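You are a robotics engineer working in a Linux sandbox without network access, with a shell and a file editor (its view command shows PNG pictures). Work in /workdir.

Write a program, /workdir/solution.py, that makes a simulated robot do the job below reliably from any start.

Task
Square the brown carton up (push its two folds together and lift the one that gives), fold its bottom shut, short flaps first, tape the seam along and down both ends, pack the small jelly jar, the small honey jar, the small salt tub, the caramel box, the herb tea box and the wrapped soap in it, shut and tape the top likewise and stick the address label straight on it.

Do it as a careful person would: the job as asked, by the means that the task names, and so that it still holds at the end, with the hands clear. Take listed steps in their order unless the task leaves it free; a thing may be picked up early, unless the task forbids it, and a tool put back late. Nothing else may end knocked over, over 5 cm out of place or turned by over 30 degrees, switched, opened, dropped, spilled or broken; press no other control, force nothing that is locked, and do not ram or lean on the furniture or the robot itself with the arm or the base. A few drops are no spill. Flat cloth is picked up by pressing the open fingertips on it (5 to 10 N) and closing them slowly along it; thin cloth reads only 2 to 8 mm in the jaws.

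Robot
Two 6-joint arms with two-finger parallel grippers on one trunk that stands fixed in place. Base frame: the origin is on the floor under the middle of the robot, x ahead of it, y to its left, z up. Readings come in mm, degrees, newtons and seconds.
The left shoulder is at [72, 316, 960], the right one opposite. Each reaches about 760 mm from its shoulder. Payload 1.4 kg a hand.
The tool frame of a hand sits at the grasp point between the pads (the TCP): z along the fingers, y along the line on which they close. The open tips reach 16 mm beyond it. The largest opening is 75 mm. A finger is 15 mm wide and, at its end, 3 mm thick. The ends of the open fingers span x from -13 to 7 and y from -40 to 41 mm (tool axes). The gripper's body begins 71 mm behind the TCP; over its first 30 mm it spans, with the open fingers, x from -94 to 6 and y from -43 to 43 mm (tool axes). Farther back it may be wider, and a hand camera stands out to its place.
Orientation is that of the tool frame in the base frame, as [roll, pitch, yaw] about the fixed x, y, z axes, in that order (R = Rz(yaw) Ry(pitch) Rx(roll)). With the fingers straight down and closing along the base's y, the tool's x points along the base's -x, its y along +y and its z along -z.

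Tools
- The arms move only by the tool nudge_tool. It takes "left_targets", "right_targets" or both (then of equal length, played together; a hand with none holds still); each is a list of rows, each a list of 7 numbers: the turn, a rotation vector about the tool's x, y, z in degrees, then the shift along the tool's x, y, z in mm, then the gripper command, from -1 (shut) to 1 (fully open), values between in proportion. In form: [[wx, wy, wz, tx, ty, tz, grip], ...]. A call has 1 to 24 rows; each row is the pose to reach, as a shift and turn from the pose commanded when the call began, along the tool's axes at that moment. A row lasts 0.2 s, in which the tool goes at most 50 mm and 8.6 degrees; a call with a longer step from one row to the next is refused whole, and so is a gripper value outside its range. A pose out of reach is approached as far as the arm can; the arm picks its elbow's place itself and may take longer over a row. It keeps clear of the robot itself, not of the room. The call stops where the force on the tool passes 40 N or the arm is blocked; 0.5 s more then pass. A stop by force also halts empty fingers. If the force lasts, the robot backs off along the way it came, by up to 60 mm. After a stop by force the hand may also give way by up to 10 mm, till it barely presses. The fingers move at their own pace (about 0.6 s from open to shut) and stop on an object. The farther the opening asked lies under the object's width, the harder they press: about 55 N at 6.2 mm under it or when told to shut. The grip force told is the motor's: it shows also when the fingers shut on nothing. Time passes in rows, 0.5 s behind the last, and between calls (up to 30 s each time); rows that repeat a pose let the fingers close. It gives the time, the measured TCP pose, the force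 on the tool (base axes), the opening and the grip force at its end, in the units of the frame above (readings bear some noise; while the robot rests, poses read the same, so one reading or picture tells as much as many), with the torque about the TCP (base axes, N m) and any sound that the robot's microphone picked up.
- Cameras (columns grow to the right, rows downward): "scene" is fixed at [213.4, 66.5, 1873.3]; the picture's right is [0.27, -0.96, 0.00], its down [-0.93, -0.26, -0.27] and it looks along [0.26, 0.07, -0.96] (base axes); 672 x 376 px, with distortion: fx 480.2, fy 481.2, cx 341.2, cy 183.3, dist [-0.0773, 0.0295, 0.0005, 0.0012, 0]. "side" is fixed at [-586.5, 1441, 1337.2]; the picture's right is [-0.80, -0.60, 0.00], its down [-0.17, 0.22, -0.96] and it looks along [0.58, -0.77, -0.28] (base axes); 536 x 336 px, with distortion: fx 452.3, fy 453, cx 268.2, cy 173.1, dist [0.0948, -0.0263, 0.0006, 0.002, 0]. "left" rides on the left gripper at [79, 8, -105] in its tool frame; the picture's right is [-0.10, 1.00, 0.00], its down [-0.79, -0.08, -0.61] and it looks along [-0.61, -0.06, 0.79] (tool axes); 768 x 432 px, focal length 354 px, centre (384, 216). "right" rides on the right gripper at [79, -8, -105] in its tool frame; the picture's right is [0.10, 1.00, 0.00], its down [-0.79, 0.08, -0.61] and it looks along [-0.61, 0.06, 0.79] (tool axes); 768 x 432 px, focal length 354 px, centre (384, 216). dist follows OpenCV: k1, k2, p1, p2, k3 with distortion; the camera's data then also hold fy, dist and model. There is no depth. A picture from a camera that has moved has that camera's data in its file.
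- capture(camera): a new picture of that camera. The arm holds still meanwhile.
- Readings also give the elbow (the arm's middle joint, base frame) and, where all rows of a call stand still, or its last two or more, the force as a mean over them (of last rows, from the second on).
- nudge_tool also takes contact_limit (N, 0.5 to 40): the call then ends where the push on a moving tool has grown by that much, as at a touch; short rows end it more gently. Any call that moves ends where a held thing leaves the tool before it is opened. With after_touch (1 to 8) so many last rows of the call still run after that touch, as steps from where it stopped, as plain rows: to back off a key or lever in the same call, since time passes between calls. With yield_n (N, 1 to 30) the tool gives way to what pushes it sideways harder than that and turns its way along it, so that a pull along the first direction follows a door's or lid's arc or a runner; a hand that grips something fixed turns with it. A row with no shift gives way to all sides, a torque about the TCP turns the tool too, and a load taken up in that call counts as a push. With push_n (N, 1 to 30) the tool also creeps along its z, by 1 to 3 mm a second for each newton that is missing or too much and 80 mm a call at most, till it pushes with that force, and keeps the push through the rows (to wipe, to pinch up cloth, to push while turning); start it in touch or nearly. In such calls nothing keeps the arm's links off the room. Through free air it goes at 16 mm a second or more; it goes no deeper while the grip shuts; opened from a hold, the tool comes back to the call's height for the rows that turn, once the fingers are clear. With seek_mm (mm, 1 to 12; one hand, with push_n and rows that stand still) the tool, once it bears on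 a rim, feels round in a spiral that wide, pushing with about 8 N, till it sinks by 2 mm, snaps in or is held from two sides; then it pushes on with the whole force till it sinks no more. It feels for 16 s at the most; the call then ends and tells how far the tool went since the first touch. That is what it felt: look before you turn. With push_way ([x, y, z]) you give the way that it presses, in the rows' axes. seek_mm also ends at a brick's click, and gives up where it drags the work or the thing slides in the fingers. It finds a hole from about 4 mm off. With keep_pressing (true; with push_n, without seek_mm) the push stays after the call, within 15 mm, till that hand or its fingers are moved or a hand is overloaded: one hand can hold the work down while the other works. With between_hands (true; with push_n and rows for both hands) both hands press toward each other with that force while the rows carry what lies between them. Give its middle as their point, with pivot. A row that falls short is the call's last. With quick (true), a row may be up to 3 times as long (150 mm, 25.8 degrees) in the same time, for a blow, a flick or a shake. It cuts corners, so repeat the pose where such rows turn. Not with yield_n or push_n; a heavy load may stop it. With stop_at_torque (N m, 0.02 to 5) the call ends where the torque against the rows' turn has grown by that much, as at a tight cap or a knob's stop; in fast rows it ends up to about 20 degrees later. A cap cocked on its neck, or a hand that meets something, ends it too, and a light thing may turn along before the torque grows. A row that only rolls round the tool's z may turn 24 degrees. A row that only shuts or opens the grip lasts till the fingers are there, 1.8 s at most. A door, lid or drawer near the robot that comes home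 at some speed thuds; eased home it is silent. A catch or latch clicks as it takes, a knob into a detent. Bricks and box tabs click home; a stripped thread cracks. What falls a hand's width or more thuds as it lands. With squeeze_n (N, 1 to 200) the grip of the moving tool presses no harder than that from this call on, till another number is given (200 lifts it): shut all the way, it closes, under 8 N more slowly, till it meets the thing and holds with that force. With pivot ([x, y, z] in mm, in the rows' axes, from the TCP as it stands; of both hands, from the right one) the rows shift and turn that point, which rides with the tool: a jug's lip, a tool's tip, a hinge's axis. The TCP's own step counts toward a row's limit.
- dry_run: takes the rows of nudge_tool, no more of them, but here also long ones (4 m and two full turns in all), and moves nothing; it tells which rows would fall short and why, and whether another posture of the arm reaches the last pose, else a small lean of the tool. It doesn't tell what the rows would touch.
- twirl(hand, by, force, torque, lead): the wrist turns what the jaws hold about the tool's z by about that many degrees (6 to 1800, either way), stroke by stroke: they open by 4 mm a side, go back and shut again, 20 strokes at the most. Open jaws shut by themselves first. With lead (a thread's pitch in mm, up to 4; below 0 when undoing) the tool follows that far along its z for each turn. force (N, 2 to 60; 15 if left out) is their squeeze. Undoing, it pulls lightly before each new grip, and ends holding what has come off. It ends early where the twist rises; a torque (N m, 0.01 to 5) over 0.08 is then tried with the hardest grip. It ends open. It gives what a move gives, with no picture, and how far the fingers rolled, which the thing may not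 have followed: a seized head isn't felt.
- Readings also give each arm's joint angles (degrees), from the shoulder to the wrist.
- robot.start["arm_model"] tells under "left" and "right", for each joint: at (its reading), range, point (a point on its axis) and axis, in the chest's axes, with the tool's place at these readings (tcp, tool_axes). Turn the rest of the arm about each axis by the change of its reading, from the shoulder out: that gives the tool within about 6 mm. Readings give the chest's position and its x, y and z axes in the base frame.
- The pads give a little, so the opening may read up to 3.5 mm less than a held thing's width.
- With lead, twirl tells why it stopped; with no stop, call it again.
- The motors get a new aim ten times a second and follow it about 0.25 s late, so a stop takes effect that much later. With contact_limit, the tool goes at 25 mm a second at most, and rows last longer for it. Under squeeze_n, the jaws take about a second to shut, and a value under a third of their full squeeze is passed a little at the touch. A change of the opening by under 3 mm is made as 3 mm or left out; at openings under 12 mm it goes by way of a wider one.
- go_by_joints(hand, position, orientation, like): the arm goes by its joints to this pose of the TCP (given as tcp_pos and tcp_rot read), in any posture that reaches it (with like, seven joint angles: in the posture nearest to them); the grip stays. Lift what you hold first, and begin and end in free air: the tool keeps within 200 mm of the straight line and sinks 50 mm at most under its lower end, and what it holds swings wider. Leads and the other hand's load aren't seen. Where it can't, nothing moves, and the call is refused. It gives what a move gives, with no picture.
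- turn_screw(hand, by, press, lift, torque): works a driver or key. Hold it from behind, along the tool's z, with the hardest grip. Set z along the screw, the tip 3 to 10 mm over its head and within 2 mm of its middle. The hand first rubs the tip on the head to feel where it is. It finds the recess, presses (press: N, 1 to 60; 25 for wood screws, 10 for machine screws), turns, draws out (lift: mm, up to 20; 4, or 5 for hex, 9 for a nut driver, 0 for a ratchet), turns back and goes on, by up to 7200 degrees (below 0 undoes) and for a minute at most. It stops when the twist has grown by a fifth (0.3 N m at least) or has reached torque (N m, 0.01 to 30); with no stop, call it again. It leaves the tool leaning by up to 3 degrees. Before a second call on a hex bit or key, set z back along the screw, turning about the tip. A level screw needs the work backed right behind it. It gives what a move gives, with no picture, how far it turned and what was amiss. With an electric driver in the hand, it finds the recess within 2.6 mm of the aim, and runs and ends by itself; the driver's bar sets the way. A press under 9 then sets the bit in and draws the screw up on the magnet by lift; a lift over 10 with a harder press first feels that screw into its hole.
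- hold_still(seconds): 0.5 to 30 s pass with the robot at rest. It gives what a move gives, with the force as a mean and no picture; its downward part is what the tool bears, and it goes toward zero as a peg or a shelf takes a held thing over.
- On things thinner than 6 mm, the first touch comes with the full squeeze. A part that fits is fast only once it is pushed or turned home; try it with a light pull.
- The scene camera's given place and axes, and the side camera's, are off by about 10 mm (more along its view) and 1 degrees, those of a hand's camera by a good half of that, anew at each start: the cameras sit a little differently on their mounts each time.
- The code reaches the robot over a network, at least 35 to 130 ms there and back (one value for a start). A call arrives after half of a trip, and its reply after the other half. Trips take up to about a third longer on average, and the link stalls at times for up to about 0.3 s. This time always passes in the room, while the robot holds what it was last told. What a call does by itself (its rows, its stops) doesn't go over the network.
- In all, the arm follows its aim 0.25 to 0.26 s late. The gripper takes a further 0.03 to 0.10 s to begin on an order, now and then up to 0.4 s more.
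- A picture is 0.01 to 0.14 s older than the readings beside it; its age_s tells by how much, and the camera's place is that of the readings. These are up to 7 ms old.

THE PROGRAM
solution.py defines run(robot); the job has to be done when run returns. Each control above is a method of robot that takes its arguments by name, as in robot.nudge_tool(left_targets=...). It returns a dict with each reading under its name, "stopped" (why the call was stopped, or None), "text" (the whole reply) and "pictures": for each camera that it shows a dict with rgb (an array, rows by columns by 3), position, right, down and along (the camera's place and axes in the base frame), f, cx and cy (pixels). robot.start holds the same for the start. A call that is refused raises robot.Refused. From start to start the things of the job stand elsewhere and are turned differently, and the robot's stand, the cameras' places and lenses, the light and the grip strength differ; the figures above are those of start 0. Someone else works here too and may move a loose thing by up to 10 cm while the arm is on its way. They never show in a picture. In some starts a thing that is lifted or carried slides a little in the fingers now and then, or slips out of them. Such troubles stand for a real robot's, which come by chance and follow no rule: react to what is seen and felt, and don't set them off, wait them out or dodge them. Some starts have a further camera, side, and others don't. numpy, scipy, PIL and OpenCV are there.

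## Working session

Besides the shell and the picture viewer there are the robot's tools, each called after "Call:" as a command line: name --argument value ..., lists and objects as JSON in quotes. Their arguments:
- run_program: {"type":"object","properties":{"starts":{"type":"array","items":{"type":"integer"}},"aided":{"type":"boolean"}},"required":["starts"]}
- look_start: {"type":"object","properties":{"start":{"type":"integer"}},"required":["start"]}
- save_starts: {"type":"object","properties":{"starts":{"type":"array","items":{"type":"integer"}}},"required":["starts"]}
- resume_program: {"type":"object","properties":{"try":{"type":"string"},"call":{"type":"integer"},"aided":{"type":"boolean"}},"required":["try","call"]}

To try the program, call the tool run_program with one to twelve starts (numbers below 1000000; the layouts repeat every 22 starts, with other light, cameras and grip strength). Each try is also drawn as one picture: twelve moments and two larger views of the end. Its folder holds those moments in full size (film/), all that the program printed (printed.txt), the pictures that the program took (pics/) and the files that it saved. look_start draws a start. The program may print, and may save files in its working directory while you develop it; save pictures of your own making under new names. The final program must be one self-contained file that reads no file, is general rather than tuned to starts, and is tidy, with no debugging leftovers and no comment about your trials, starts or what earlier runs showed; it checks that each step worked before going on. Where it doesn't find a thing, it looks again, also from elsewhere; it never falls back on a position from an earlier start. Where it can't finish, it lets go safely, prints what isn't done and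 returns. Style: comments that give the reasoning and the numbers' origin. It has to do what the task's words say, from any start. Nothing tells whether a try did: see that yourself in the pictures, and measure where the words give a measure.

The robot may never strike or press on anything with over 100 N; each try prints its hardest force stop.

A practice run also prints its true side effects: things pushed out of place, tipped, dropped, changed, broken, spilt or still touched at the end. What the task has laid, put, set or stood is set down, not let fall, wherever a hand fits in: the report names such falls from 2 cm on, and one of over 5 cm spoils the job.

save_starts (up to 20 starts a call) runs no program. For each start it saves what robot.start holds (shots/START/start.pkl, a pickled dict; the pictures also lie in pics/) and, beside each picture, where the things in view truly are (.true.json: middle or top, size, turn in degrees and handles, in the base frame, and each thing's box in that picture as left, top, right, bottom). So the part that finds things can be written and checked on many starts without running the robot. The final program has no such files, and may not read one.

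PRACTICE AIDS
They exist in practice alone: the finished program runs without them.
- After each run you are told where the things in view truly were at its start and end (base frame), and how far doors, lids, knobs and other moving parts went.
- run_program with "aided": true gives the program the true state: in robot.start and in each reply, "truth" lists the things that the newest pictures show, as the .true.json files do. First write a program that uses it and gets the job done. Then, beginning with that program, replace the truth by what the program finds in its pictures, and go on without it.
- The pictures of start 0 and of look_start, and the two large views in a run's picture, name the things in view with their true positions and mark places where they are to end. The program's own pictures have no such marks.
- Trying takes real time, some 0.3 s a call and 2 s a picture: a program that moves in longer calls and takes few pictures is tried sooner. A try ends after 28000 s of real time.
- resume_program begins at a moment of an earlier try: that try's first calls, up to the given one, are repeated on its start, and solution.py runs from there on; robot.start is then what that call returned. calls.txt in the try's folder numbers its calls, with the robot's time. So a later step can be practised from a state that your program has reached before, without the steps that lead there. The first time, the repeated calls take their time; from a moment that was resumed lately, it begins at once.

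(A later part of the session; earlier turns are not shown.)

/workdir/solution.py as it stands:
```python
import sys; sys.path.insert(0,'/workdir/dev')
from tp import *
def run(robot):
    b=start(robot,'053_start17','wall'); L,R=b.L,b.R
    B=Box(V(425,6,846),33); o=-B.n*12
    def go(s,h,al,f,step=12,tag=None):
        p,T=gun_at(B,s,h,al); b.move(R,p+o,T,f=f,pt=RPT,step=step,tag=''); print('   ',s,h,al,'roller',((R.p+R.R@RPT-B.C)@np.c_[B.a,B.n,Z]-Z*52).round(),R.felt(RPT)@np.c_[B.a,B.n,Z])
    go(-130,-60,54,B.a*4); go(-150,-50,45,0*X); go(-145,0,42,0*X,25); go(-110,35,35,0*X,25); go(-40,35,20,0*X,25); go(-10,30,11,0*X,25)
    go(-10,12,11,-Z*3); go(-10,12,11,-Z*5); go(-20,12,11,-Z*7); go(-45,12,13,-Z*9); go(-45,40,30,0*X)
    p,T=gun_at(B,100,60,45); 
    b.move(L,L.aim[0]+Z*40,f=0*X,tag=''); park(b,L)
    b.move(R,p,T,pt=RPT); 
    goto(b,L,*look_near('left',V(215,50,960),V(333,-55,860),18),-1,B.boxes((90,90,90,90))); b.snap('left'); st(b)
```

```bash
cd /workdir; cat dev/fl2.py dev/fl3.py dev/fl4.py dev/path.py dev/tp.py; cat runs/047_start17/solution.py 2>/dev/null; ls runs/047_start17
```

```text
from flaps import *
def lean_in(B,k,R,sides=(1,-1)):
    """angle from the vertical of the hand's inner outline"""
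    e=B.side(k)[0]; M=np.array([(x,y*w,-66) for x in(-80,2) for y in sides for w in(0,26)],float)
    m=np.einsum('...ij,kj->...ki',R,M); return np.degrees(np.arctan2(-m@e,m[...,2]).max(-1))
def push_pt(B,k,t,ph,al=0,s=20):
    e,H,_=B.side(k); w=B.n if k[0]=='a' else B.a; f=np.maximum(ph,t)[...,None]
    p=B.on(k,t,76,4)+np.asarray(al)[...,None]*w-s*(Z*cosd(f)-e*sind(f)); r=np.where(f>t,.076*cosd(f-t),(76-s)/1000)
    return p,-(e*cosd(f)+Z*sind(f))*TAU[k[0]]/r
def inner(sg,gap): return V(-3,-sg*(max(gap,4)/2+1.5),16)
def twist_way(B,kl,be,sg,u,T1=57,d=45):
    e=B.side(kl)[0]; oe,H,_=B.side('a-'); gap=40*(1-u)
    return H-oe*d+e*(55+15*min(1,1.3*u))-Z*2,astride(B,kl,'a-',8+(T1-8)*u,be,sg),gap
def plan_short(b,B,kl='n-',top=96):
    e=B.side(kl)[0]; al=12*(e@B.n); C=[(be,sg) for be in(20,30,40,50) for sg in(1,-1)]; P=[];Rs=[]; ts=(0,0,50,top)
    for be,sg in C:
        R0=astride(B,kl,'a-',0,be,sg); ph=lean_in(B,'a-',R0,(-sg,)); p,R1,g=twist_way(B,kl,be,sg,1)
        P.append([push_pt(B,'a-',t,ph,al)[0]+Z*35*(i==0)-R0@inner(sg,75) for i,t in enumerate(ts)]+[p-R1@inner(sg,0)]); Rs.append([R0]*4+[R1])
    SR=score(b,b.R,np.array(P),np.array(Rs),[75]*4+[4],[B.boxes(angs((kl,'a-'),None,(t,0,0,0))) for t in ts+(top,)])
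    als=(-20,0,20); C2=np.repeat(ALL,3,0); a2=np.tile(als,len(ALL)); ph=lean_in(B,'a+',C2)
    P2=np.stack([push_pt(B,'a+',t,ph,a2)[0]+Z*35*(i==0)-C2@TIP for i,t in enumerate(ts+(top,))],1)
    m=(vik('left',P2[:,0],C2)[1]>3)&(ph>5)&(ph<65); C2,a2,ph,P2=C2[m],a2[m],ph[m],P2[m]
    SL=score(b,b.L,P2,np.repeat(C2[:,None],5,1),[0]*5,[B.boxes(angs((kl,),t,(None,u,0,0))) for t,u in zip((0,0,0,0,57),ts+(top,))])
    j,i=pair(SL,SR,.15*np.minimum(ph,45)-.1*abs(a2),-.2*np.array(C)[:,0],top=150); print('   short',kl,C[i],describe(C2[j]),a2[j],ph[j].round()); return C[i],al,C2[j],a2[j]
def shorts(b,B,kl='n-',top=96):
    L,R=b.L,b.R; (be,sg),ar,T,al=plan_short(b,B,kl,top); R0=astride(B,kl,'a-',0,be,sg); b.mem['tw']=kl,be,sg,T,al
    A=[(L,'a+',T,al,TIP,-1,lean_in(B,'a+',T)),(R,'a-',R0,ar,inner(sg,75),1,lean_in(B,'a-',R0,(-sg,)))]
    b.play({a:a.plan([(push_pt(B,k,0,ph,l)[0]+Z*35+B.side(k)[0]*12,T,g,0*X)],pt=pt,joint=True) for a,k,T,l,pt,g,ph in A},tag='')
    b.play({a:a.plan([(push_pt(B,k,0,ph,l)[0]+B.side(k)[0]*12,)],pt=pt,n=2) for a,k,T,l,pt,g,ph in A},tag='')
    for ts in((0,10,20,30),(40,50,60),(72,84,top)):
        b.play({a:a.plan([(push_pt(B,k,t,ph,l)[0],None,None,push_pt(B,k,t,ph,l)[1]*min(1,.5+t/20)) for t in ts],pt=pt,n=1) for a,k,T,l,pt,g,ph in A},tag='')
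        print('  ',*[(where(a,B,k,pt),a.felt(pt)) for a,k,T,l,pt,g,ph in A]); st(b)
    b.save('short')
def twist(b,B):
    R=b.R; kl,be,sg,T,al=b.mem['tw']
    for U in((0,0,0),(.17,.33,.5),(.67,.83,1)):
        pl=[]
        for u in U:
            p,R1,gap=twist_way(B,kl,be,sg,u); pl+=R.plan([(p,R1,G(gap),-Z*5)],pt=inner(sg,gap),n=1)
        if U[0]==0: pl=[(q,G(75-35*(i+1)/3),f,w) for i,(q,g,f,w) in enumerate(R.plan([(p,R1,G(40),-Z*5)],pt=inner(sg,40),n=3))]
        b.play({R:pl},tag='twist'); st(b)
    b.save('twisted')
if __name__=='__main__':
    b=fake()
    for C,A in((V(428,0,847),33),(V(430,0,847),15),(V(490,0,847),30),(V(490,-60,847),15),(V(490,0,777),30)):
        print(C,A); B=Box(C,A)
        for kl in('n-','n+'): plan_short(b,B,kl)
from fl2 import *
def be_of(t,be): return 15+(be-15)*np.clip((t-20)/50,0,1)
def near_way(B,kl,be,sg,t,al):
    R0=astride(B,kl,'a-',0,be_of(t,be),sg); p,f=push_pt(B,'a-',t,lean_in(B,'a-',R0,(-sg,)),al,22); return p,R0,f
def plan_short(b,B,kl='n-',top=94):
    e=B.side(kl)[0]; al=14*(e@B.n); C=[(be,sg) for be in(30,40,50) for sg in(1,-1)]; P=[];Rs=[]; ts=(0,0,50,top)
    for be,sg in C:
        W=[near_way(B,kl,be,sg,t,al) for t in ts]; p,R1,g=twist_way(B,kl,be,sg,1)
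        P.append([w[0]+Z*35*(i==0)-w[1]@inner(sg,75) for i,w in enumerate(W)]+[p-R1@inner(sg,0)]); Rs.append([w[1] for w in W]+[R1])
    SR=score(b,b.R,np.array(P),np.array(Rs),[75]*4+[4],[B.boxes(angs((kl,'a-'),None,(top,0,0,0))) for t in ts+(top,)])
    als=(-30,-15,0); C2=np.repeat(ALL,3,0); a2=np.tile(als,len(ALL)); ph=lean_in(B,'a+',C2)
    P2=np.stack([push_pt(B,'a+',t,ph,a2)[0]+Z*35*(i==0)-C2@TIP for i,t in enumerate(ts)]+[B.on('a+',88,32,2)+a2[:,None]*B.n-C2@TIP],1)
    m=(vik('left',P2[:,0],C2)[1]>3)&(ph>25)&(ph<65); C2,a2,ph,P2=C2[m],a2[m],ph[m],P2[m]
    SL=score(b,b.L,P2,np.repeat(C2[:,None],5,1),[0]*5,[B.boxes(angs((kl,),t,(None,u,0,0))) for t,u in zip((0,0,0,0,57),ts+(top,))])
    SL=SL[:3]+((SL[3][0][:,[4]*5],SL[3][1]),)
    j,i=pair(SL,SR,.15*np.minimum(ph,45)-.1*abs(a2),-.2*np.array(C)[:,0],top=150); print('   short',kl,C[i],describe(C2[j]),a2[j],ph[j].round()); return C[i],al,C2[j],a2[j]
def far_flap(b,B,kl='n-',top=94):
    L,R=b.L,b.R; (be,sg),ar,T,al=plan_short(b,B,kl,top); b.mem['tw']=kl,be,sg,T,al; b.mem['ar']=ar; ph=lean_in(B,'a+',T); hz=V(1,1,0)
    P=lambda t:push_pt(B,'a+',t,ph,al)
    b.move(L,P(0)[0]+Z*35+B.a*8,T,-1,0*X,pt=TIP,joint=True,tag='')
    for ts in((0,10,20,30),(40,50,60),(72,84,top)):
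        b.play({L:L.plan([(P(t)[0],None,None,P(t)[1]*min(1,.3+t/15)) for t in ts],pt=TIP,n=1),R:R.plan([(None,None,None,-P(t)[1]*hz*.6) for t in ts],n=1)},tag='')
        print('  ',where(L,B,'a+',TIP),L.felt(TIP)); st(b)
    b.play({L:L.plan([(P(60)[0]+Z*5,None,None,0*X),(hook(B,ph,al)[0]+Z*25,)],pt=TIP,n=2),R:R.plan([(None,None,0,0*X)],n=3)},tag='')
    b.save('far')
def hook(B,ph,al,F=3.0):
    e,H,_=B.side('a+'); return H+3*e+Z*2+al*B.n-20*(Z*cosd(ph)-e*sind(ph)),-(e+Z*np.tan(np.radians(ph)))*F
def near_flap(b,B,top=94):
    L,R=b.L,b.R; kl,be,sg,T,al=b.mem['tw']; ar=b.mem['ar']; pt=inner(sg,75); W=lambda t:near_way(B,kl,be,sg,t,ar); ph=lean_in(B,'a+',T)
    b.move(R,R.aim[0]+V(10,0,40),tool(15)@tool().T@R.aim[1],tag='')
    b.move(R,W(0)[0]+Z*35-B.a*18,W(0)[1],1,pt=pt,joint=True,tag='')
    p,f=hook(B,ph,al)
    b.play({R:R.plan([(W(0)[0]-B.a*12,)],pt=pt,n=2),L:L.plan([(p,None,None,f*.2)],pt=TIP,n=2)},tag='')
    H=B.side('a-')[1]+ar*B.n
    def go(steps):
        b.play({R:R.plan([(H+B.a*d+Z*h,astride(B,kl,'a-',0,t,sg),None,B.a*fh-Z*fv) for d,h,t,fh,fv,k in steps],pt=pt,n=1),
                L:L.plan([(None,None,None,f*k) for d,h,t,fh,fv,k in steps],pt=TIP,n=1)},tag='')
        print('  ',where(R,B,'a-',pt),R.felt(pt),where(L,B,'a+',TIP),L.felt(TIP)); st(b)
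    go([(0,56,15,2,0,.6),(12,55,15,3.5,0,1),(24,53,15,3.5,.5,1),(34,50,15,3.5,1,1),(42,46,15,3.3,1.5,1)])
    go([(48,36,19,3,2.5,.9),(52,24,24,2.5,3.3,.7),(54,12,30,1.7,4,.5),(52,2,35,.8,4.5,.3),(48,-3,be,0,4.5,.2)])
    b.play({L:L.plan([(p+Z*30,None,None,0*X),(B.on('a+',55,58,10,al),),(B.on('a+',92,55,2,al),None,None,-Z*3)],pt=TIP,n=2)},tag='')
    print('  ',where(L,B,'a+',TIP),L.felt(TIP)); st(b)
    b.save('short')
if __name__=='__main__':
    b=fake()
    for C,A in((V(428,0,847),33),(V(430,0,847),15),(V(490,0,847),30),(V(490,-60,847),15),(V(490,0,777),30)):
        print(C,A); B=Box(C,A)
        for kl in('n-',): plan_short(b,B,kl)
from fl3 import *
def push_cands(h,B,k,ts,als,lo=20,hi=65):
    C=np.repeat(ALL,len(als),0); al=np.tile(als,len(ALL)); ph=lean_in(B,k,C); m=(ph>lo)&(ph<hi)&(C[:,:,2]@B.side(k)[0]>-.1); C,al,ph=C[m],al[m],ph[m]
    P=np.stack([push_pt(B,k,t,ph,al)[0]+Z*35*(i==0)-C@TIP for i,t in enumerate(ts)],1)
    m=vik(h,P[:,0],C)[1]>3
    return C[m],al[m],ph[m],P[m]
def choose(b,a,B,k,ts,als,rest,oc,tag='',lo=20):
    C,al,ph,P=push_cands(a.h,B,k,ts,als,lo); n=len(ts)
    cl,mg,who,_=score(b,a,P,np.repeat(C[:,None],n,1),[0]*n,[B.boxes(angs((k,),None,rest))]*n,oc,cap=30)
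    i=(cl+np.minimum(mg,12)-100*(mg<3)+.15*np.minimum(ph,45)-.05*abs(al)).argmax()
    print(f'  {tag} {a.h[0]} {k} {describe(C[i])} al {al[i]} ph {ph[i]:.0f} clear {cl[i]:.0f} {who[i]} marg {mg[i]:.0f}'); return C[i],al[i],ph[i]
def carried(B,a,p0,R0):
    D=a.R@R0.T; y=np.degrees(np.arctan2(D[1,0]-D[0,1],D[0,0]+D[1,1])); C=a.p+rot(Z,y)@(B.C-p0); C[2]=B.C[2]; return Box(C,B.az+y)
def pl_at(a,steps,pt):
    """rows that stand still and push with force f at world point p"""
    q=a.motor(*a.aim)[0]; return [(q,a.grip,(f,a.aim[1].T@(p-a.aim[0])),a.aim) for p,f in steps]
def lift(b,*A,h=90):
    pl={}
    for a in A:
        p,R=a.aim; u=unit((p-BASE[a.h])*V(1,1,0))
        for t in range(0,50,5):
            R1=rot(np.cross(u,Z),t)@R
            if a.motor(p+Z*h,R1)[1]>4: break
        pl[a]=a.plan([(p+Z*h,R1,None,0*X)],step=30)
    b.play(pl,tag='')
def long_flaps(b,B,top=93):
    L,R=b.L,b.R; kl,be,sg,T,al=b.mem['tw']; hz=V(1,1,0)
    p,R1,_=twist_way(B,kl,be,sg,1); R2=astride(B,kl,'a-',33,be,sg)
    lift(b,L); b.move(R,p,R2,pt=inner(sg,0),tag=''); st(b); B0=B=box(b); ref=R.pose()
    T,al,ph=choose(b,L,B,'n+',(0,0,50,top),(20,40,60,80),(90,90,0,33),other(b,L),lo=35)
    def go(steps):
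        e,H,_=B.side('n+'); W=[(H+al*B.a-e*d+Z*h,-e*fh-Z*fv) for d,h,fh,fv in steps]
        b.play({L:L.plan([(p,None,None,f) for p,f in W],pt=TIP,n=1),R:pl_at(R,[(p*hz+Z*H[2],-f*hz*.85) for p,f in W],None)},tag='')
        B1=carried(B0,R,*ref); print('  ',where(L,B1,'n+',TIP),L.felt(TIP),B1.C,round(B1.az)); st(b); return B1
    b.move(L,push_pt(B,'n+',0,ph,al)[0]+Z*35+B.n*8,T,-1,0*X,pt=TIP,joint=True,tag='')
    B=go([(-18,60,0,0),(-10,59,3,1.5),(2,58,5.5,3),(14,56,6,3.5),(26,52,6,4)])
    B=go([(36,46,6,4.5),(44,38,5.5,5.5),(50,28,4.5,6.5)])
    B=go([(55,16,3,7.5),(57,5,1.5,9),(57,0,0,14)])
    b.play({R:R.plan([(None,None,G(25),0*X)],n=3)},tag=''); st(b); b.save('left')
    b.move(R,R.aim[0]-R.aim[1][:,2]*90,tag=''); st(b)
    T,al,ph=choose(b,R,B,'n-',(28,28,60,top),(-70,-50,-30),(90,90,92,28),other(b,R)); P=lambda t:push_pt(B,'n-',t,ph,al)
    b.move(R,P(28)[0]+Z*35-B.n*8,T,-1,0*X,pt=TIP,joint=True,tag='')
    for ts in((28,40,50,60),(72,84,top)):
        b.play({R:R.plan([(P(t)[0],None,None,P(t)[1]*min(1,(t-20)/30)) for t in ts],pt=TIP,n=1)},tag='')
        print('  ',where(R,B,'n-',TIP),R.felt(TIP)); st(b)
    b.save('long')
    lift(b,L,R); st(b); b.save('longup')
from fl4 import *
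def vfk(h,q):
    s=SIDE[h]; q=np.radians(q); A=s*q[...,0]; O=0*A
    u=np.stack([np.cos(A),np.sin(A),O],-1); n=np.stack([-np.sin(A),np.cos(A),O],-1)
    d=lambda e:np.cos(e)[...,None]*u+np.sin(e)[...,None]*Z
    e1=np.pi/2-q[...,1]; S=BASE[h]+L0*u; E=S+L1*d(e1); P=E+L2*d(e1-q[...,2]+np.radians(BEND)); dd=d(e1-q[...,2]-q[...,3]); W=P+L3*dd
    x5=np.cross(n,dd); a5=(s*(q[...,4]-np.pi/2))[...,None]; a6=(s*q[...,5])[...,None]
    y5=n*np.cos(a5)+dd*np.sin(a5); z=dd*np.cos(a5)-n*np.sin(a5)
    R=np.stack([x5*np.cos(a6)+y5*np.sin(a6),y5*np.cos(a6)-x5*np.sin(a6),z],-1)
    return W+R@TOOL,R,(S,E,P,W,x5)
def qbody(a,q,gap):
    p,R,(S,E,P,W,x5)=vfk(a.h,q); o=hand_spheres(a.h,gap); held=getattr(a,'held',None)
    if held is not None: o=np.r_[o,held]
    c=[W-70*x5,(W+P)/2-30*x5]+[P+(E-P)*t for t in (0,.2,.4,.6,.8,1)]+[E+(S-E)*t for t in (.2,.4,.6)]
    return np.concatenate([p[...,None,:]+np.einsum('...ij,kj->...ki',R,o[:,:3]),np.stack(c,-2)],-2),np.r_[o[:,3],40,38,38,36,36,36,42,52,42,36,36]
def clearance(b,a,q,gap,boxes,oc):
    c,r=qbody(a,q,gap); d=c[...,2]-720
    for v in list(b.obst.values())+list(boxes): d=np.minimum(d,boxdist(c,v))
    if oc is not None: d=np.minimum(d,(np.linalg.norm(c[...,None,:]-oc[0],axis=-1)-oc[1]).min(-1)-10)
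    return (d-r).min(-1)
def backs(a,q):
    p,R=fk(a.h,q); J=np.radians(jac(a.h,q,0*X))*1000; Aw=axes(a.h,q)[0]*1.2; M=np.c_[J,Aw]; out=[q]
    u=unit((p-BASE[a.h])*V(1,1,0)); w=np.cross(Z,u)*-SIDE[a.h]
    for d in(Z*50,Z*100,Z*170,-R[:,2]*50,-R[:,2]*100,Z*90-u*70,Z*150-u*120,Z*110+w*110):
        x=q.copy()
        for i in range(4):
            p1,R1=fk(a.h,x); M=np.c_[np.radians(jac(a.h,x,0*X))*1000,axes(a.h,x)[0]*1.2]
            x=np.clip(x+np.linalg.solve(M@M.T+.5*np.eye(6),M@np.r_[p+d-p1,rotvec(R@R1.T)*1.2]),QLO+5,QHI-5); x[2]=max(x[2],40)
        out.append(x)
    return np.array(out)
def route(b,a,p,R,g=None,boxes=(),pt=0*X,oc=True,want=30,show=True):
    g=a.grip if g is None else g; p=p-R@pt; q0=ik(a.h,*a.aim)[0]; q1,m=ik(a.h,p,R); gap=(max(g,a.grip)+1)*37.5
    if m<0: print('  LIMIT',a.h,round(m),q1); assert m>-8
    o=b.R if a is b.L else b.L
    if oc is True: oc=qbody(o,ik(o.h,*o.aim)[0],(o.grip+1)*37.5)
    def seg(qa,qb,n):
        Q=qa[...,None,:]+(qb-qa)[...,None,:]*np.linspace(0,1,n)[:,None]; P,Rr,_=vfk(a.h,Q)
        dR=np.degrees(np.arccos(np.clip((np.einsum('...ij,...ij',Rr[...,1:,:,:],Rr[...,:-1,:,:])-1)/2,-1,1)))
        rows=np.maximum(np.linalg.norm(np.diff(P,axis=-2),axis=-1)/44,dR/7.8).sum(-1)
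        cl=clearance(b,a,Q,gap,boxes,oc); return rows*(1+(np.maximum(0,want-cl)**2).mean(-1)/60)+.3*(rows>0.01),rows,cl[...,1:-1].min(-1)
    A,Bq=backs(a,q0),backs(a,q1); s0,s1,s2=seg(q0+0*A,A,4),seg(A[:,None],Bq[None],10),seg(Bq,q1+0*Bq,4)
    cost=s0[0][:,None]+s1[0]+s2[0]; i,j=np.unravel_index(cost.argmin(),cost.shape)
    if show: print(f'  route {a.h[0]} via {i},{j} rows {s0[1][i]+s1[1][i,j]+s2[1][j]:.0f} clear {s1[2][i,j]:.0f}')
    way=[(*fk(a.h,q),g,0*X) for q in ([A[i]] if i else [])+([Bq[j]] if j else [])]+[(p,R,g,0*X)]
    return a.plan(way,step=44,turn=7.8,joint=True)
def goto(b,a,p,R,g=None,boxes=(),pt=0*X,tag='',**kw): return b.play({a:route(b,a,p,R,g,boxes,pt,**kw)},tag=tag)
from path import *
def gun_spheres():
    o=[(u,0,0,15) for u in(-50,-25,0,25,50)]+[(133+30*cosd(t),25+30*sind(t),0,28) for t in range(0,360,60)]+[(235,-33,w,14) for w in(-16,16)]+[(195,-15,0,26),(90,-20,-24,18),(140,-28,-24,14)]
    o=np.array(o,float); return np.c_[(o[:,:3]-GRIP)@toolR(GAM),o[:,3]]
def top_of(B): return B.C[2]+52.5
def gun_at(B,s,h,al):
    """roller centre s along the seam, h over the top"""
    return V(B.C[0],B.C[1],top_of(B)+h)+B.a*s,gunR(-B.a,al)@toolR(GAM)
def gun_q(B,s,h,al):
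    p,R=gun_at(B,s,h,al); return ik('right',p-R@RPT,R)
def hold_cands(B,als=(-85,-65)):
    o=[]
    for al in als:
        for ps in(-45,-25,0,25,45):
            y=rot(Z,ps)@B.n; w=np.cross(y,Z)
            o+=[(al,ps,t,s,frame(-Z*cosd(t)+w*sind(t),y=s*y)) for t in(0,15,30,45) for s in(1,-1)]
    return o
if 0:
    b=fake(); b.R.held=gun_spheres()
    for C,Az in((V(425,8,846),34),(V(450,0,846),20),(V(480,0,846),20),(V(480,-50,846),10),(V(450,0,775),25)):
        B=Box(C,Az); print(C,Az)
        for s,h in((126,-50),(120,10),(40,12),(-40,12),(-120,10),(-126,-50)):
            out=[]
            for al in range(0,121,15):
                q,m=gun_q(B,s,h,al); c,r=qbody(b.R,q,24); cl=(boxdist(c,b.obst['mount'])-r).min()
                out.append(f'{al}:{m:4.0f}/{cl:<4.0f}' if m>0 and cl>0 else ' '*(len(str(al))+10))
            print(f'{s:5d} {h:4d}',*out)
        H=hold_cands(B); res=[]
        for al,ps,t,s,R in H:
            q,m=ik('left',V(C[0],C[1],top_of(B))+B.a*al-R@TIP,R)
            if m<5: continue
            c,r=qbody(b.L,q,45); ds=[]
            for w in((126,-50,100),(120,10,95),(70,12,90),(30,12,90)):
                c2,r2=qbody(b.R,gun_q(B,*w)[0],24); ds.append((np.linalg.norm(c[:,None]-c2,axis=-1)-r[:,None]-r2).min())
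            res.append((min(ds[:3]).round(),ds[3].round(),al,ps,t,s,round(m),(boxdist(c,b.obst['mount'])-r).min().round()))
        print([tuple(map(int,x)) for x in sorted(res)[::-1][:6]])
def take_gun(b,hp,yaw):
    a=b.R; G_=rot(Z,yaw); R=G_@toolR(GAM); p=hp+G_@GRIP; b.obst.pop('gun',None)
    goto(b,a,p+Z*90,R,1); b.play({a:a.plan([(p+Z*30,)])+a.plan([(p,)],step=12)},tag='')
    b.move(a,g=-1,n=4); a.load=(4.3,toolR(GAM).T@(V(105,10,0)-GRIP)); a.held=gun_spheres(); b.move(a,p+Z*130,step=25)
import sys; sys.path.insert(0,'/workdir/dev')
from tp import *
def run(robot):
    b=start(robot,'046_start17','left'); L,R=b.L,b.R
    B=Box(V(425,8,846),34); top=93
    b.move(R,R.aim[0]-R.aim[1][:,2]*70,tag='')
    T,al,ph=choose(b,R,B,'n-',(28,28,60,top),(-70,-50,-30),(90,90,92,28),other(b,R)); P=lambda t:push_pt(B,'n-',t,ph,al)
    goto(b,R,P(28)[0]+Z*35-B.n*8,T,-1,B.boxes((90,90,92,28)),pt=TIP)
    for ts in((28,40,50,60),(72,84,top)):
        b.play({R:R.plan([(P(t)[0],None,None,P(t)[1]*min(1,(t-20)/30)) for t in ts],pt=TIP,n=1)},tag='')
        print('  ',where(R,B,'n-',TIP),R.felt(TIP)); st(b)
    lift(b,L,R); st(b); B=box(b); b.save('longup')
    from lib import look_near
    y=rot(Z,-35)@B.n; w=np.cross(y,Z); T=frame(-Z*cosd(40)+w*sind(40),y=y); p=V(B.C[0],B.C[1],top_of(B))-B.a*70
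    goto(b,R,*look_near('right',V(450,-330,1000),V(620,-300,740),5),1,B.boxes((90,90,51,51))); b.snap('right'); print(truth(b,'red tape gun'))
    goto(b,L,p+Z*70,T,1,B.boxes((90,90,51,51)),pt=TIP)
    for S in(((40,75,2),(28,72,7),(18,65,10)),((10,55,13),(3,48,16),(0,42,19))):
        b.play({L:L.plan([(p+Z*h,None,G(g),-Z*f) for h,g,f in S],pt=TIP,n=2)}); st(b)
    b.save('hold'); b.snap('left')
calls.txt
film
film.png
hold.ck
longup.ck
pics
printed.txt
solution.py
```

```bash
cd /workdir; cat dev/cam.py dev/pnp1.py dev/cal1.py dev/cal2.py dev/lib.py dev/lay.py dev/vw.py; head -40 dev/flaps.py
```

```text
import json,cv2,numpy as np
from kin import *
def load(f):
    d=json.load(open(f[:-4]+'.json')); d={k:(np.array(v) if isinstance(v,list) else v) for k,v in d.items()}
    d['rgb']=cv2.imread(f)[:,:,::-1].copy(); return d
def camR(p): 
    M=np.c_[p['right'],p['down'],p['along']]; u,_,v=np.linalg.svd(M); return u@v
def Kd(p): return np.array([[p['f'],0,p['cx']],[0,p.get('fy',p['f']),p['cy']],[0,0,1.]]),np.array(p.get('dist',[0,0,0,0,0]),float)
def proj(p,P):
    K,d=Kd(p); Q=(np.asarray(P,float).reshape(-1,3)-p['position'])@camR(p)
    return cv2.projectPoints(Q,np.zeros(3),np.zeros(3),K,d)[0].reshape(-1,2)
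def rays(p,uv):
    K,d=Kd(p); n=cv2.undistortPoints(np.asarray(uv,float).reshape(-1,1,2),K,d).reshape(-1,2)
    return np.c_[n,np.ones(len(n))]@camR(p).T
def onz(p,uv,z):
    r=rays(p,uv); return p['position']+r*((z-p['position'][2])/r[:,2])[:,None]
def ortho(p,x0,x1,y0,y1,z,s=1.0):
    xs=np.arange(x1,x0,-1/s); ys=np.arange(y1,y0,-1/s)
    G=np.stack(np.meshgrid(xs,ys,indexing='ij'),-1); P=np.c_[G.reshape(-1,2),np.full(G.shape[0]*G.shape[1],z)]
    uv=proj(p,P).reshape(G.shape).astype(np.float32)
    return cv2.remap(p['rgb'],uv[...,0],uv[...,1],cv2.INTER_CUBIC)
from cam import *
import pickle,sys
from scipy.optimize import least_squares
from scipy.ndimage import map_coordinates,gaussian_filter
sys.path.insert(0,'/workdir')
from mont import mont
# flat carton: (a along tube axis, b toward left), origin at middle
def outline():
    S=[((-127,-180,733),(-127,30,733)),((127,30,733),(127,-180,733)),((120,-183.5,733),(55,-183.5,733)),((45,-185,733),(-45,-185,733)),((-55,-183.5,733),(-120,-183.5,733)),
       ((-45,185,728),(45,185,728)),((123,175,728),(123,42,733)),((-123,42,733),(-123,175,728)),((-120,182,728),(-55,182,728)),((55,182,728),(120,182,728)),
       ((-122,33,733),(-55,33,733)),((55,33,733),(122,33,733))]
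    P=[];T=[]
    for a,b in S:
        a=V(*a);b=V(*b);n=int(np.linalg.norm(b-a)/6)
        for t in np.linspace(0,1,n): P.append(a+(b-a)*t);T.append(unit(b-a))
    return np.array(P),np.array(T)
def pj(p,c,R,P):
    Q=(P-c)@R; return np.c_[Q[:,0]/Q[:,2]*p['f']+p['cx'],Q[:,1]/Q[:,2]*p['f']+p['cy']]
def fit(p,P,T):
    im=p['rgb'].astype(float); f=gaussian_filter(im[...,0]-im[...,2],0.7)
    c0=p['position'];R0=camR(p); x=np.zeros(6)
    pose=lambda x:(c0+x[:3],Rot.from_rotvec(np.radians(x[3:])).as_matrix()@R0)
    for W in (35,20,10,5,3,3):
        uv=pj(p,*pose(x),P); t=pj(p,*pose(x),P+T)-uv; t/=np.linalg.norm(t,axis=1)[:,None]; n=np.c_[t[:,1],-t[:,0]]
        s=np.arange(-W,W+.1,.5); G=uv[:,None]+n[:,None]*s[None,:,None]
        pr=map_coordinates(f,[G[...,1],G[...,0]],order=1,mode='nearest'); g=-(pr[:,2:]-pr[:,:-2])*SG
        k=g.argmax(1).clip(1,g.shape[1]-2); i=np.arange(len(k)); a,b,c=g[i,k-1],g[i,k],g[i,k+1]
        d=s[k+1]+.5*np.clip(.5*(a-c)/(a-2*b+c-1e-9),-1,1); e=uv+n*d[:,None]
        fing=(abs(e[:,0]-384)<20+(e[:,1]-165)*0.9)&(e[:,1]>155)|(e[:,1]>380)
        ok=(b>8)&(e>4).all(1)&(e[:,0]<763)&(e[:,1]<427)&~fing
        r=least_squares(lambda x:np.r_[((pj(p,*pose(x),P)-e)*n).sum(1)[ok],x[:3]/30,x[3:]/6],x,loss='soft_l1' if W>10 else 'cauchy',f_scale=max(.5,W/8)); x=r.x
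    cov=np.linalg.inv(r.jac.T@r.jac)
    return pose(x),x,np.median(abs(r.fun)),ok.sum(),e[ok],pj(p,*pose(x),P),(P[ok],e[ok],n[ok])
SG=1
if __name__=='__main__':
  for run in sys.argv[1:]:
    st,log=pickle.load(open(f'../runs/{run}/log.pkl','rb'))
    T={t['name']:t for t in st['truth']}; c=np.array(T['brown carton inside']['top']); Rz=rot(Z,T['brown carton inside']['yaw']+90); C=c+Rz@V(45,-75,0); C[2]=0
    P,Tn=outline(); P=P@Rz.T+C; Tn=Tn@Rz.T; ims=[]
    for L in log:
        if 'pic' not in L: continue
        po,x,med,n,e,uv,obs=fit(L['pic'],P,Tn); L['true']=po; L['obs']=obs; L['med']=med
        im=L['pic']['rgb'][:,:,::-1].copy()
        for u in uv: cv2.circle(im,tuple(np.round(u).astype(int)),1,(0,255,0),-1)
        for u in e: cv2.circle(im,tuple(np.round(u).astype(int)),1,(0,0,255),-1)
        ims.append(im[::-1,::-1]); del L['pic']['rgb']
        if len(ims)%4==0: print(L['h'],x,'%.2f'%med,n)
    pickle.dump(log,open(f'../runs/{run}/fit.pkl','wb'))
    mont(ims[::11],'/workdir/v/a.png',2)
from id1 import *
from cam import *
from scipy.optimize import least_squares
import sys
np.set_printoptions(precision=2)
def rv(x): return Rot.from_rotvec(np.radians(x)).as_matrix()
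for run in sys.argv[1:]:
  log=pickle.load(open(f'../runs/{run}/fit.pkl','rb'))
  for h in SIDE:
    D=[]
    for L in log:
      if L['h']!=h or 'true' not in L or len(L['obs'][0])<90 or L['med']>.6: continue
      r=L['r']; p=np.array(r[h+'_tcp_pos']);R=Rot.from_euler('xyz',r[h+'_tcp_rot'],degrees=True).as_matrix()
      q=ik(h,p,R)[0]; Rc=R.T@camR(L['pic']); tc=R.T@(L['pic']['position']-p)
      S,E,P,W,T,R=fk(h,q,True); u=V(cosd(SIDE[h]*q[0]),sind(SIDE[h]*q[0]),0)
      cg=W+R@V(10,0,60)
      g=V(0,((E-S)@u*1.2+(P-S)@u*.8+(cg-S)@u*1.0)/1000,((P-E)@u*.8+(cg-E)@u)/1000,(cg-P)@u/100,np.cross(cg-W,-Z)@(R@rot(Z,-SIDE[h]*q[5])@X)*SIDE[h]/100,R[2,1]*SIDE[h])
      D.append((q,Rc,tc,L['obs'],L['true'],g,np.sign(L['q1']-L['q0']),L['pic']['f']))
    def campose(x,d):
        q,Rc,tc,obs,tru,g,sg,f=d
        p,R=fk(h,q+x[:6]+x[12:18]*g+x[18:24]*sg+x[24:30]*np.tanh(g*5)+x[30:36]*(q-V(0,30,90,40,90,0))/50)
        return p+R@(tc+x[6:9])+x[36:39],R@rv(x[9:12])@Rc
    def res(x,sig):
        out=[x/sig]
        for d in D:
            c,R=campose(x,d); P,e,n=[a[::4] for a in d[3]]; Q=(P-c)@R; uv=Q[:,:2]/Q[:,2:]*d[7]+[384,216]
            out.append(((uv-e)*n).sum(1)/1.0)
        return np.concatenate(out)
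    print(run,h,len(D))
    for name,on in [('off',[]),('grav',[12]),('grav+dir',[12,18]),('grav+play',[12,24]),('grav+scale',[12,30]),('all',[12,18,24,30])]:
        sig=np.r_[[3]*6,[5]*3,[1]*3,[1e-3]*24,[1e-3]*3]
        for o in on: sig[o:o+6]=2
        s=least_squares(res,np.zeros(39),args=(sig,),x_scale=sig); x=s.x
        ep=[np.linalg.norm(campose(x,d)[0]-d[4][0]) for d in D]; er=[np.degrees(Rot.from_matrix(campose(x,d)[1]@d[4][1].T).magnitude()) for d in D]
        print('  %-10s rms px %.2f pos %.1f rot %.2f'%(name,np.std(s.fun[39:]),np.median(ep),np.median(er)))
        if name in('all',): print('     off',x[:6],'cam',x[6:12],'\n     ',*[x[o:o+6] for o in on])
from core import *
from cam import *
from scipy.optimize import least_squares
import sys
np.set_printoptions(precision=2)
for run in sys.argv[1:]:
  log=pickle.load(open(f'../runs/{run}/fit.pkl','rb')); out={}
  for h in SIDE:
    D=[]
    for L in log:
      if L['h']!=h or 'true' not in L or len(L['obs'][0])<90 or L['med']>.3: continue
      r=L['r']; p=np.array(r[h+'_tcp_pos']);R=Rot.from_euler('xyz',r[h+'_tcp_rot'],degrees=True).as_matrix()
      q=ik(h,p,R)[0]; D.append((q,R.T@camR(L['pic']),R.T@(L['pic']['position']-p),L['obs'],L['true'],weight(h,q),L['pic']['f']))
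    def campose(x,d):
        p,R=fk(h,d[0]+x[:6]+x[12:18]*d[5]); return p+R@(d[2]+x[6:9]),R@rv(x[9:12])@d[1]
    sig=np.r_[[2]*6,[5]*3,[.6]*3,[.2]*3,[1.5]*3]
    def res(x):
        out=[x/sig]
        for d in D:
            c,R=campose(x,d); P,e,n=[a[::6] for a in d[3]]; Q=(P-c)@R; out.append(((Q[:,:2]/Q[:,2:]*d[6]+[384,216]-e)*n).sum(1)/1.5)
        return np.concatenate(out)
    s=least_squares(res,np.zeros(18),x_scale=sig,loss='soft_l1'); x=s.x; out[h]=x
    print(run,h,len(D),np.std(s.fun[18:])*1.5,x[:6],x[6:12],x[12:])
  pickle.dump(out,open(f'cal_{run[4:]}.pkl','wb'))
print(D[0][1],D[0][2],D[5][2])
import numpy as np, time
from kin import *
class Bot:
    def __init__(s,robot):
        s.robot=robot; s.r=robot.start; s.verbose=True
        s.grip={h:(1.0 if s.r[h+'_finger_gap']>70 else (-1.0 if s.r[h+'_gripper_force']>5 else s.r[h+'_finger_gap']/37.5-1)) for h in SIDE}
        s.n=0
    def pose(s,h): return np.array(s.r[h+'_tcp_pos'],float),Rot.from_euler('xyz',s.r[h+'_tcp_rot'],degrees=True).as_matrix()
    def q(s,h): return np.delete(np.array(s.r[h+'_joint angles'],float),2)
    def force(s,h): return np.array(s.r[h+'_wrist_force'])
    def gap(s,h): return s.r[h+'_finger_gap']
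    def show(s,tag,hs=SIDE):
        for h in hs:
            print(f"#{s.n} {tag} t={s.r['clock']:.0f} {h[0]} p{s.pose(h)[0]} r{np.array(s.r[h+'_tcp_rot'])} F{s.force(h)} gap {s.gap(h)} gf {s.r[h+'_gripper_force']}",s.r['stopped'] or '',s.r.get('sound',''))
    def call(s,name,**kw):
        r=getattr(s.robot,name)(**kw); s.n+=1
        if 'left_tcp_pos' in r: s.r=r
        return r
    def snap(s,c):
        r=s.call('capture',camera=c); return r['pictures'][c]
    def play(s,paths,**kw):
        """paths: {hand:[(p,R,grip),...]} equal length; relative to the measured pose at the start"""
        n=len(next(iter(paths.values()))); ref={h:s.pose(h) for h in paths}
        for i in range(0,n,24):
            a={}
            for h,P in paths.items():
                p0,R0=ref[h]
                a[h+'_targets']=[[*map(float,np.degrees(Rot.from_matrix(R0.T@R).as_rotvec())),*map(float,R0.T@(p-p0)),float(g)] for p,R,g in P[i:i+24]]
                ref[h]=P[i:i+24][-1][:2]; s.grip[h]=P[i:i+24][-1][2]
            r=s.call('nudge_tool',**a,**kw)
            if r['stopped']: break
        return r
    def line(s,h,way,step=40,turn=7.5,n=None):
        p0,R0=s.pose(h); g0=s.grip[h]; out=[]
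        for w in way:
            p=p0 if w[0] is None else np.asarray(w[0],float); R=R0 if len(w)<2 or w[1] is None else w[1]; g=g0 if len(w)<3 else w[2]
            rv=Rot.from_matrix(R0.T@R).as_rotvec()
            k=n or max(1,int(np.ceil(max(np.linalg.norm(p-p0)/step,np.degrees(np.linalg.norm(rv))/turn))))
            out+=[(p0+(p-p0)*i/k,R0@Rot.from_rotvec(rv*i/k).as_matrix(),g) for i in range(1,k+1)]
            p0,R0,g0=p,R,g
        return out
    def jpath(s,h,p,R,g=None):
        q0=ik(h,*s.pose(h))[0]; q1,m=ik(h,np.asarray(p,float),R)
        if m<0: print('UNREACH',h,p,q1,m)
        g=s.grip[h] if g is None else g
        for k in range(1,80):
            P=[fk(h,q0+(q1-q0)*i/k) for i in range(k+1)]
            if all(np.linalg.norm(a[0]-b[0])<45 and np.degrees(Rot.from_matrix(a[1].T@b[1]).magnitude())<8 for a,b in zip(P,P[1:])): break
        return [(a,b,g) for a,b in P[1:]]
    def both(s,paths,**kw):
        n=max(map(len,paths.values()))
        return s.play({h:P+[P[-1]]*(n-len(P)) for h,P in paths.items()},**kw)
    def move(s,h,p=None,R=None,g=None,step=40,turn=7.5,tag='move',**kw):
        P=s.line(h,[(p,R,s.grip[h] if g is None else g)],step,turn)
        m=min(ik(h,a,b)[1] for a,b,_ in P)
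        if m<0: print('LIMIT',h,m,ik(h,*P[-1][:2])[0])
        r=s.play({h:P},**kw)
        if s.verbose: s.show(tag,[h])
        return r
    def jmove(s,h,p,R,g=None,tag='jmove'):
        r=s.play({h:s.jpath(h,p,R,g)})
        if s.verbose: s.show(tag,[h])
        return r
    def move2(s,L,Rr,step=40,turn=7.5,tag='move2',**kw):
        n=max(len(s.line('left',[L],step,turn)),len(s.line('right',[Rr],step,turn)))
        r=s.play({'left':s.line('left',[L],n=n),'right':s.line('right',[Rr],n=n)},**kw)
        if s.verbose: s.show(tag)
        return r
CAM={'left':(V(79,8,-105),unit([-0.61,-0.06,0.79])),'right':(V(79,-8,-105),unit([-0.61,0.06,0.79]))}
def look_pose(h,eye,at,lift=10):
    """camera at eye sees `at` (lift deg above picture centre, away from fingers)"""
    eye=np.asarray(eye,float); d=unit(np.asarray(at,float)-eye)
    hor=d*V(1,1,0)
    if np.linalg.norm(hor)<0.2: hor=(eye-BASE[h])*V(1,1,0)
    y=unit(np.cross(Z,hor))
    z=rot(y,37.6-lift)@d
    R=frame(z,y=y)
    return eye-R@CAM[h][0],R
def look_near(h,eye,at,lift=15):
    eye=np.asarray(eye,float)
    for k in range(60):
        p,R=look_pose(h,eye,at,lift)
        if ik(h,p,R)[1]>6: return p,R
        eye=eye+unit((BASE[h]-eye)*V(1,1,0))*8
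    raise Exception('no look')
def toolR(gam): return np.c_[V(-cosd(gam),0,-sind(gam)),Y,V(sind(gam),0,-cosd(gam))]
def gunR(D,al):
    u=-D*cosd(al)-Z*sind(al); v=-D*sind(al)+Z*cosd(al); return np.c_[u,v,np.cross(u,v)]
ROLLER=V(235,-33,0)
def hold(b,h,g,n=4,**kw):
    p,R=b.pose(h); r=b.play({h:[(p,R,g)]*n},**kw)
    if b.verbose: b.show('grip',[h])
    return r
def tr(b,*keys):
    for t in b.r.get('truth',[]):
        if any(k in t['name'] for k in keys):
            n=t['name'].replace('brown carton','c').replace(' flap','').replace('bottom','B').replace('top','T')
            print('  ',n,t['now'] if 'now' in t else (t.get('centre',t.get('top')),t.get('yaw'),t.get('tilt')),end=';')
    print()
def settle(b,h,p,R,n=2,tol=3):
    v=b.verbose; b.verbose=False
    for i in range(n):
        if np.linalg.norm(b.pose(h)[0]-p)<tol: break
        b.move(h,p,R)
    b.verbose=v
    if v: b.show('settled',[h])
import json,glob,cv2,numpy as np,sys,pickle
sys.path.insert(0,'/workdir/dev'); sys.path.insert(0,'/workdir')
from cam import *
from mont import mont
def things(n):
    o={}
    for f in glob.glob(f'/workdir/shots/{n}/pics/*.true.json'):
        d=json.load(open(f))
        for t in (d if isinstance(d,list) else d['things']): o[t['name']]=t
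    return o
if __name__=='__main__':
    ims=[]
    for n in range(22):
        p=load(f'/workdir/shots/{n}/pics/000_scene.png'); s=0.3
        im=ortho(p,0,950,-700,800,720,s)[:,:,::-1].copy()
        px=lambda x,y:(int((800-y)*s),int((950-x)*s))
        T=things(n)
        for k,t in T.items():
            if 'size' in t and 'centre' in t and k!='brown carton':
                c=np.array(t['centre']); R=rot(Z,t['yaw']); w,l=t['size'][:2]
                cv2.polylines(im,[np.array([px(*(c+R@V(a*w/2,b*l/2,0))[:2]) for a,b in((1,1),(1,-1),(-1,-1),(-1,1))])],True,(0,255,255),1)
        t=T.get('brown carton inside')
        if t:
            R=rot(Z,t['yaw']+90); c=np.array(t['top'])+R@V(45,-75,0)
            cv2.polylines(im,[np.array([px(*(c+R@V(a*127,b*185,0))[:2]) for a,b in((1,1),(1,-1),(-1,-1),(-1,1))])],True,(0,0,255),1)
        for y in(300,-300): cv2.circle(im,px(60,y),int(520*s),(255,0,0),1); cv2.circle(im,px(60,y),3,(255,0,0),-1)
        ims.append(im)
    mont(ims[:12],'/workdir/v/a.png',4,1,[str(i) for i in range(12)]); mont(ims[12:],'/workdir/v/b.png',4,1,[str(i) for i in range(12,22)])
import sys,glob,os,cv2
sys.path.insert(0,'/workdir')
from mont import mont
# usage: vw.py cols scale [run|-] patterns...   hand pictures are turned upright
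cols=int(sys.argv[1]); sc=float(sys.argv[2]); run=sys.argv[3]
run=sorted(glob.glob('/workdir/runs/*'),key=lambda f:int(os.path.basename(f).split('_')[0]))[-1] if run=='-' else glob.glob('/workdir/runs/%03d_*'%int(run))[0]
fs=[]
for p in sys.argv[4:] or ['pics/*']:
    fs+=[f for f in sorted(glob.glob(run+'/'+p)) if f.endswith(('png','jpg'))]
if not sys.argv[4:]: fs=[f for f in fs if '/000_' not in f]
ims=[]
for f in fs:
    i=cv2.imread(f)
    if f.endswith(('left.png','right.png')): i=i[::-1,::-1].copy()
    ims.append(i)
mont(ims,'/workdir/v/a.png',cols,sc,[os.path.basename(f)[:-4] for f in fs]); print(run,len(fs))
from job import *
ETIP=V(-10,0,16); EDGE=unit(V(-90,0,-50)-ETIP); KEYS=('a+','a-','n+','n-')
TAU={'a':.27,'n':.4}
def plough_geo(B,k,t,R,al=0,s=25):
    """R[...,3,3] -> fingertip position, force on the flap"""
    e,H,_=B.side(k); w=B.n if k[0]=='a' else B.a
    m=R@EDGE; ph=np.arctan2(-m@e,m[...,2]); t=np.radians(t); f=np.maximum(ph,t)[...,None]
    u=Z*np.cos(t)-e*np.sin(t); tip=H+76*u+2*(e*np.cos(t)+Z*np.sin(t))+np.asarray(al)[...,None]*w
    p=tip-s*(Z*np.cos(f)-e*np.sin(f)); r=np.where(f>t,.076*np.cos(f-t),(76-s)/1000)
    return p,-(e*np.cos(f)+Z*np.sin(f))*TAU[k[0]]/r
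def describe(R): return f'tilt {np.degrees(np.arccos(-R[2,2])):.0f} az {np.degrees(np.arctan2(R[1,2],R[0,2])):.0f} cam {np.degrees(np.arctan2(R[1,0],R[0,0])):.0f}'
def other(b,a):
    o=b.R if a is b.L else b.L
    return body(o.h,*o.aim,(o.grip+1)*37.5)[:2] if hasattr(o,'aim') else None
def plan_plough(b,a,B,k,top,rest,als=(0,),want=56,oc=True):
    e=B.side(k)[0]; m=ALL@EDGE; ph=np.degrees(np.arctan2(-m@e,m[:,2])); pr=np.hypot(m@e,m[:,2])
    ok=(abs(ph-want)<14)&(pr>.75); C=np.repeat(ALL[ok],len(als),0); al=np.tile(als,ok.sum()); ph=np.repeat(ph[ok],len(als)); pr=np.repeat(pr[ok],len(als))
    t0=rest[KEYS.index(k)]; ts=(t0,t0,(t0+top)/2,top)
    P=np.stack([plough_geo(B,k,t,C,al)[0]-C@ETIP+Z*30*(i==0) for i,t in enumerate(ts)],1)
    cl,mg,who,_=score(b,a,P,np.repeat(C[:,None],4,1),[0]*4,[B.boxes(angs((k,),None,rest))]*4,other(b,a) if oc else None)
    v=cl+np.minimum(mg,12)-100*(mg<3)-.5*abs(ph-want)+30*pr-.05*abs(al); i=v.argmax()
    print(f'  plough {a.h[0]} {k} {describe(C[i])} al {al[i]} ph {ph[i]:.0f} pr {pr[i]:.2f} clear {cl[i]:.0f} {who[i]} marg {mg[i]:.0f}')
    return C[i],al[i]
def astride(B,kl,end,th,be,sg):
    e=B.side(kl)[0]; i=-B.side(end)[0]
    return frame((e*sind(th)-Z*cosd(th))*cosd(be)+i*sind(be),y=sg*(e*cosd(th)+Z*sind(th)))
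def plan_twist(b,a,o,B,kl,end,T1=55,d=40):
    far='a+' if end=='a-' else 'a-'; e=B.side(kl)[0]; oe,H,_=B.side(end)
    C=[(be,sg) for be in range(-20,60,10) for sg in(1,-1)]; P=[];Rs=[]
    for be,sg in C:
        R0=astride(B,kl,end,10,be,sg); R1=astride(B,kl,end,T1,be,sg); p0=H-oe*d+e*55; p1=H-oe*d+e*70
        P.append([p0+Z*85-R0@V(-3,-sg*21,16),p0-R0@V(-3,-sg*21,16),p1-R1@V(-3,-sg*4,16)]); Rs.append([R0,R0,R1])
    bx=[B.boxes(angs((kl,),None,(92,92,0,0)))]*3
    S=score(b,a,np.array(P),np.array(Rs),[40,40,4],bx)
    als=(0,-20,-40); C2=np.repeat(ALL,3,0); al=np.tile(als,len(ALL))
    P2=(B.on(far,92,50,2)+al[:,None]*e-C2@TIP)
    m=vik(o.h,P2,C2)[1]>3; C2=C2[m]; al=al[m]; P2=P2[m]
    S2=score(b,o,np.repeat(P2[:,None],3,1),np.repeat(C2[:,None],3,1),[0]*3,[B.boxes(angs((kl,),t,(None,92,0,0))) for t in(0,0,T1)])
    i,j=pair(S,S2,0,10*-C2[:,2,2],top=60); print('   twist',a.h,kl,C[i],describe(C2[j]),al[j]); return C[i],C2[j],al[j]
def plough(b,a,B,k,top,rest,als=(0,),want=56,log=(),pre=None):
```

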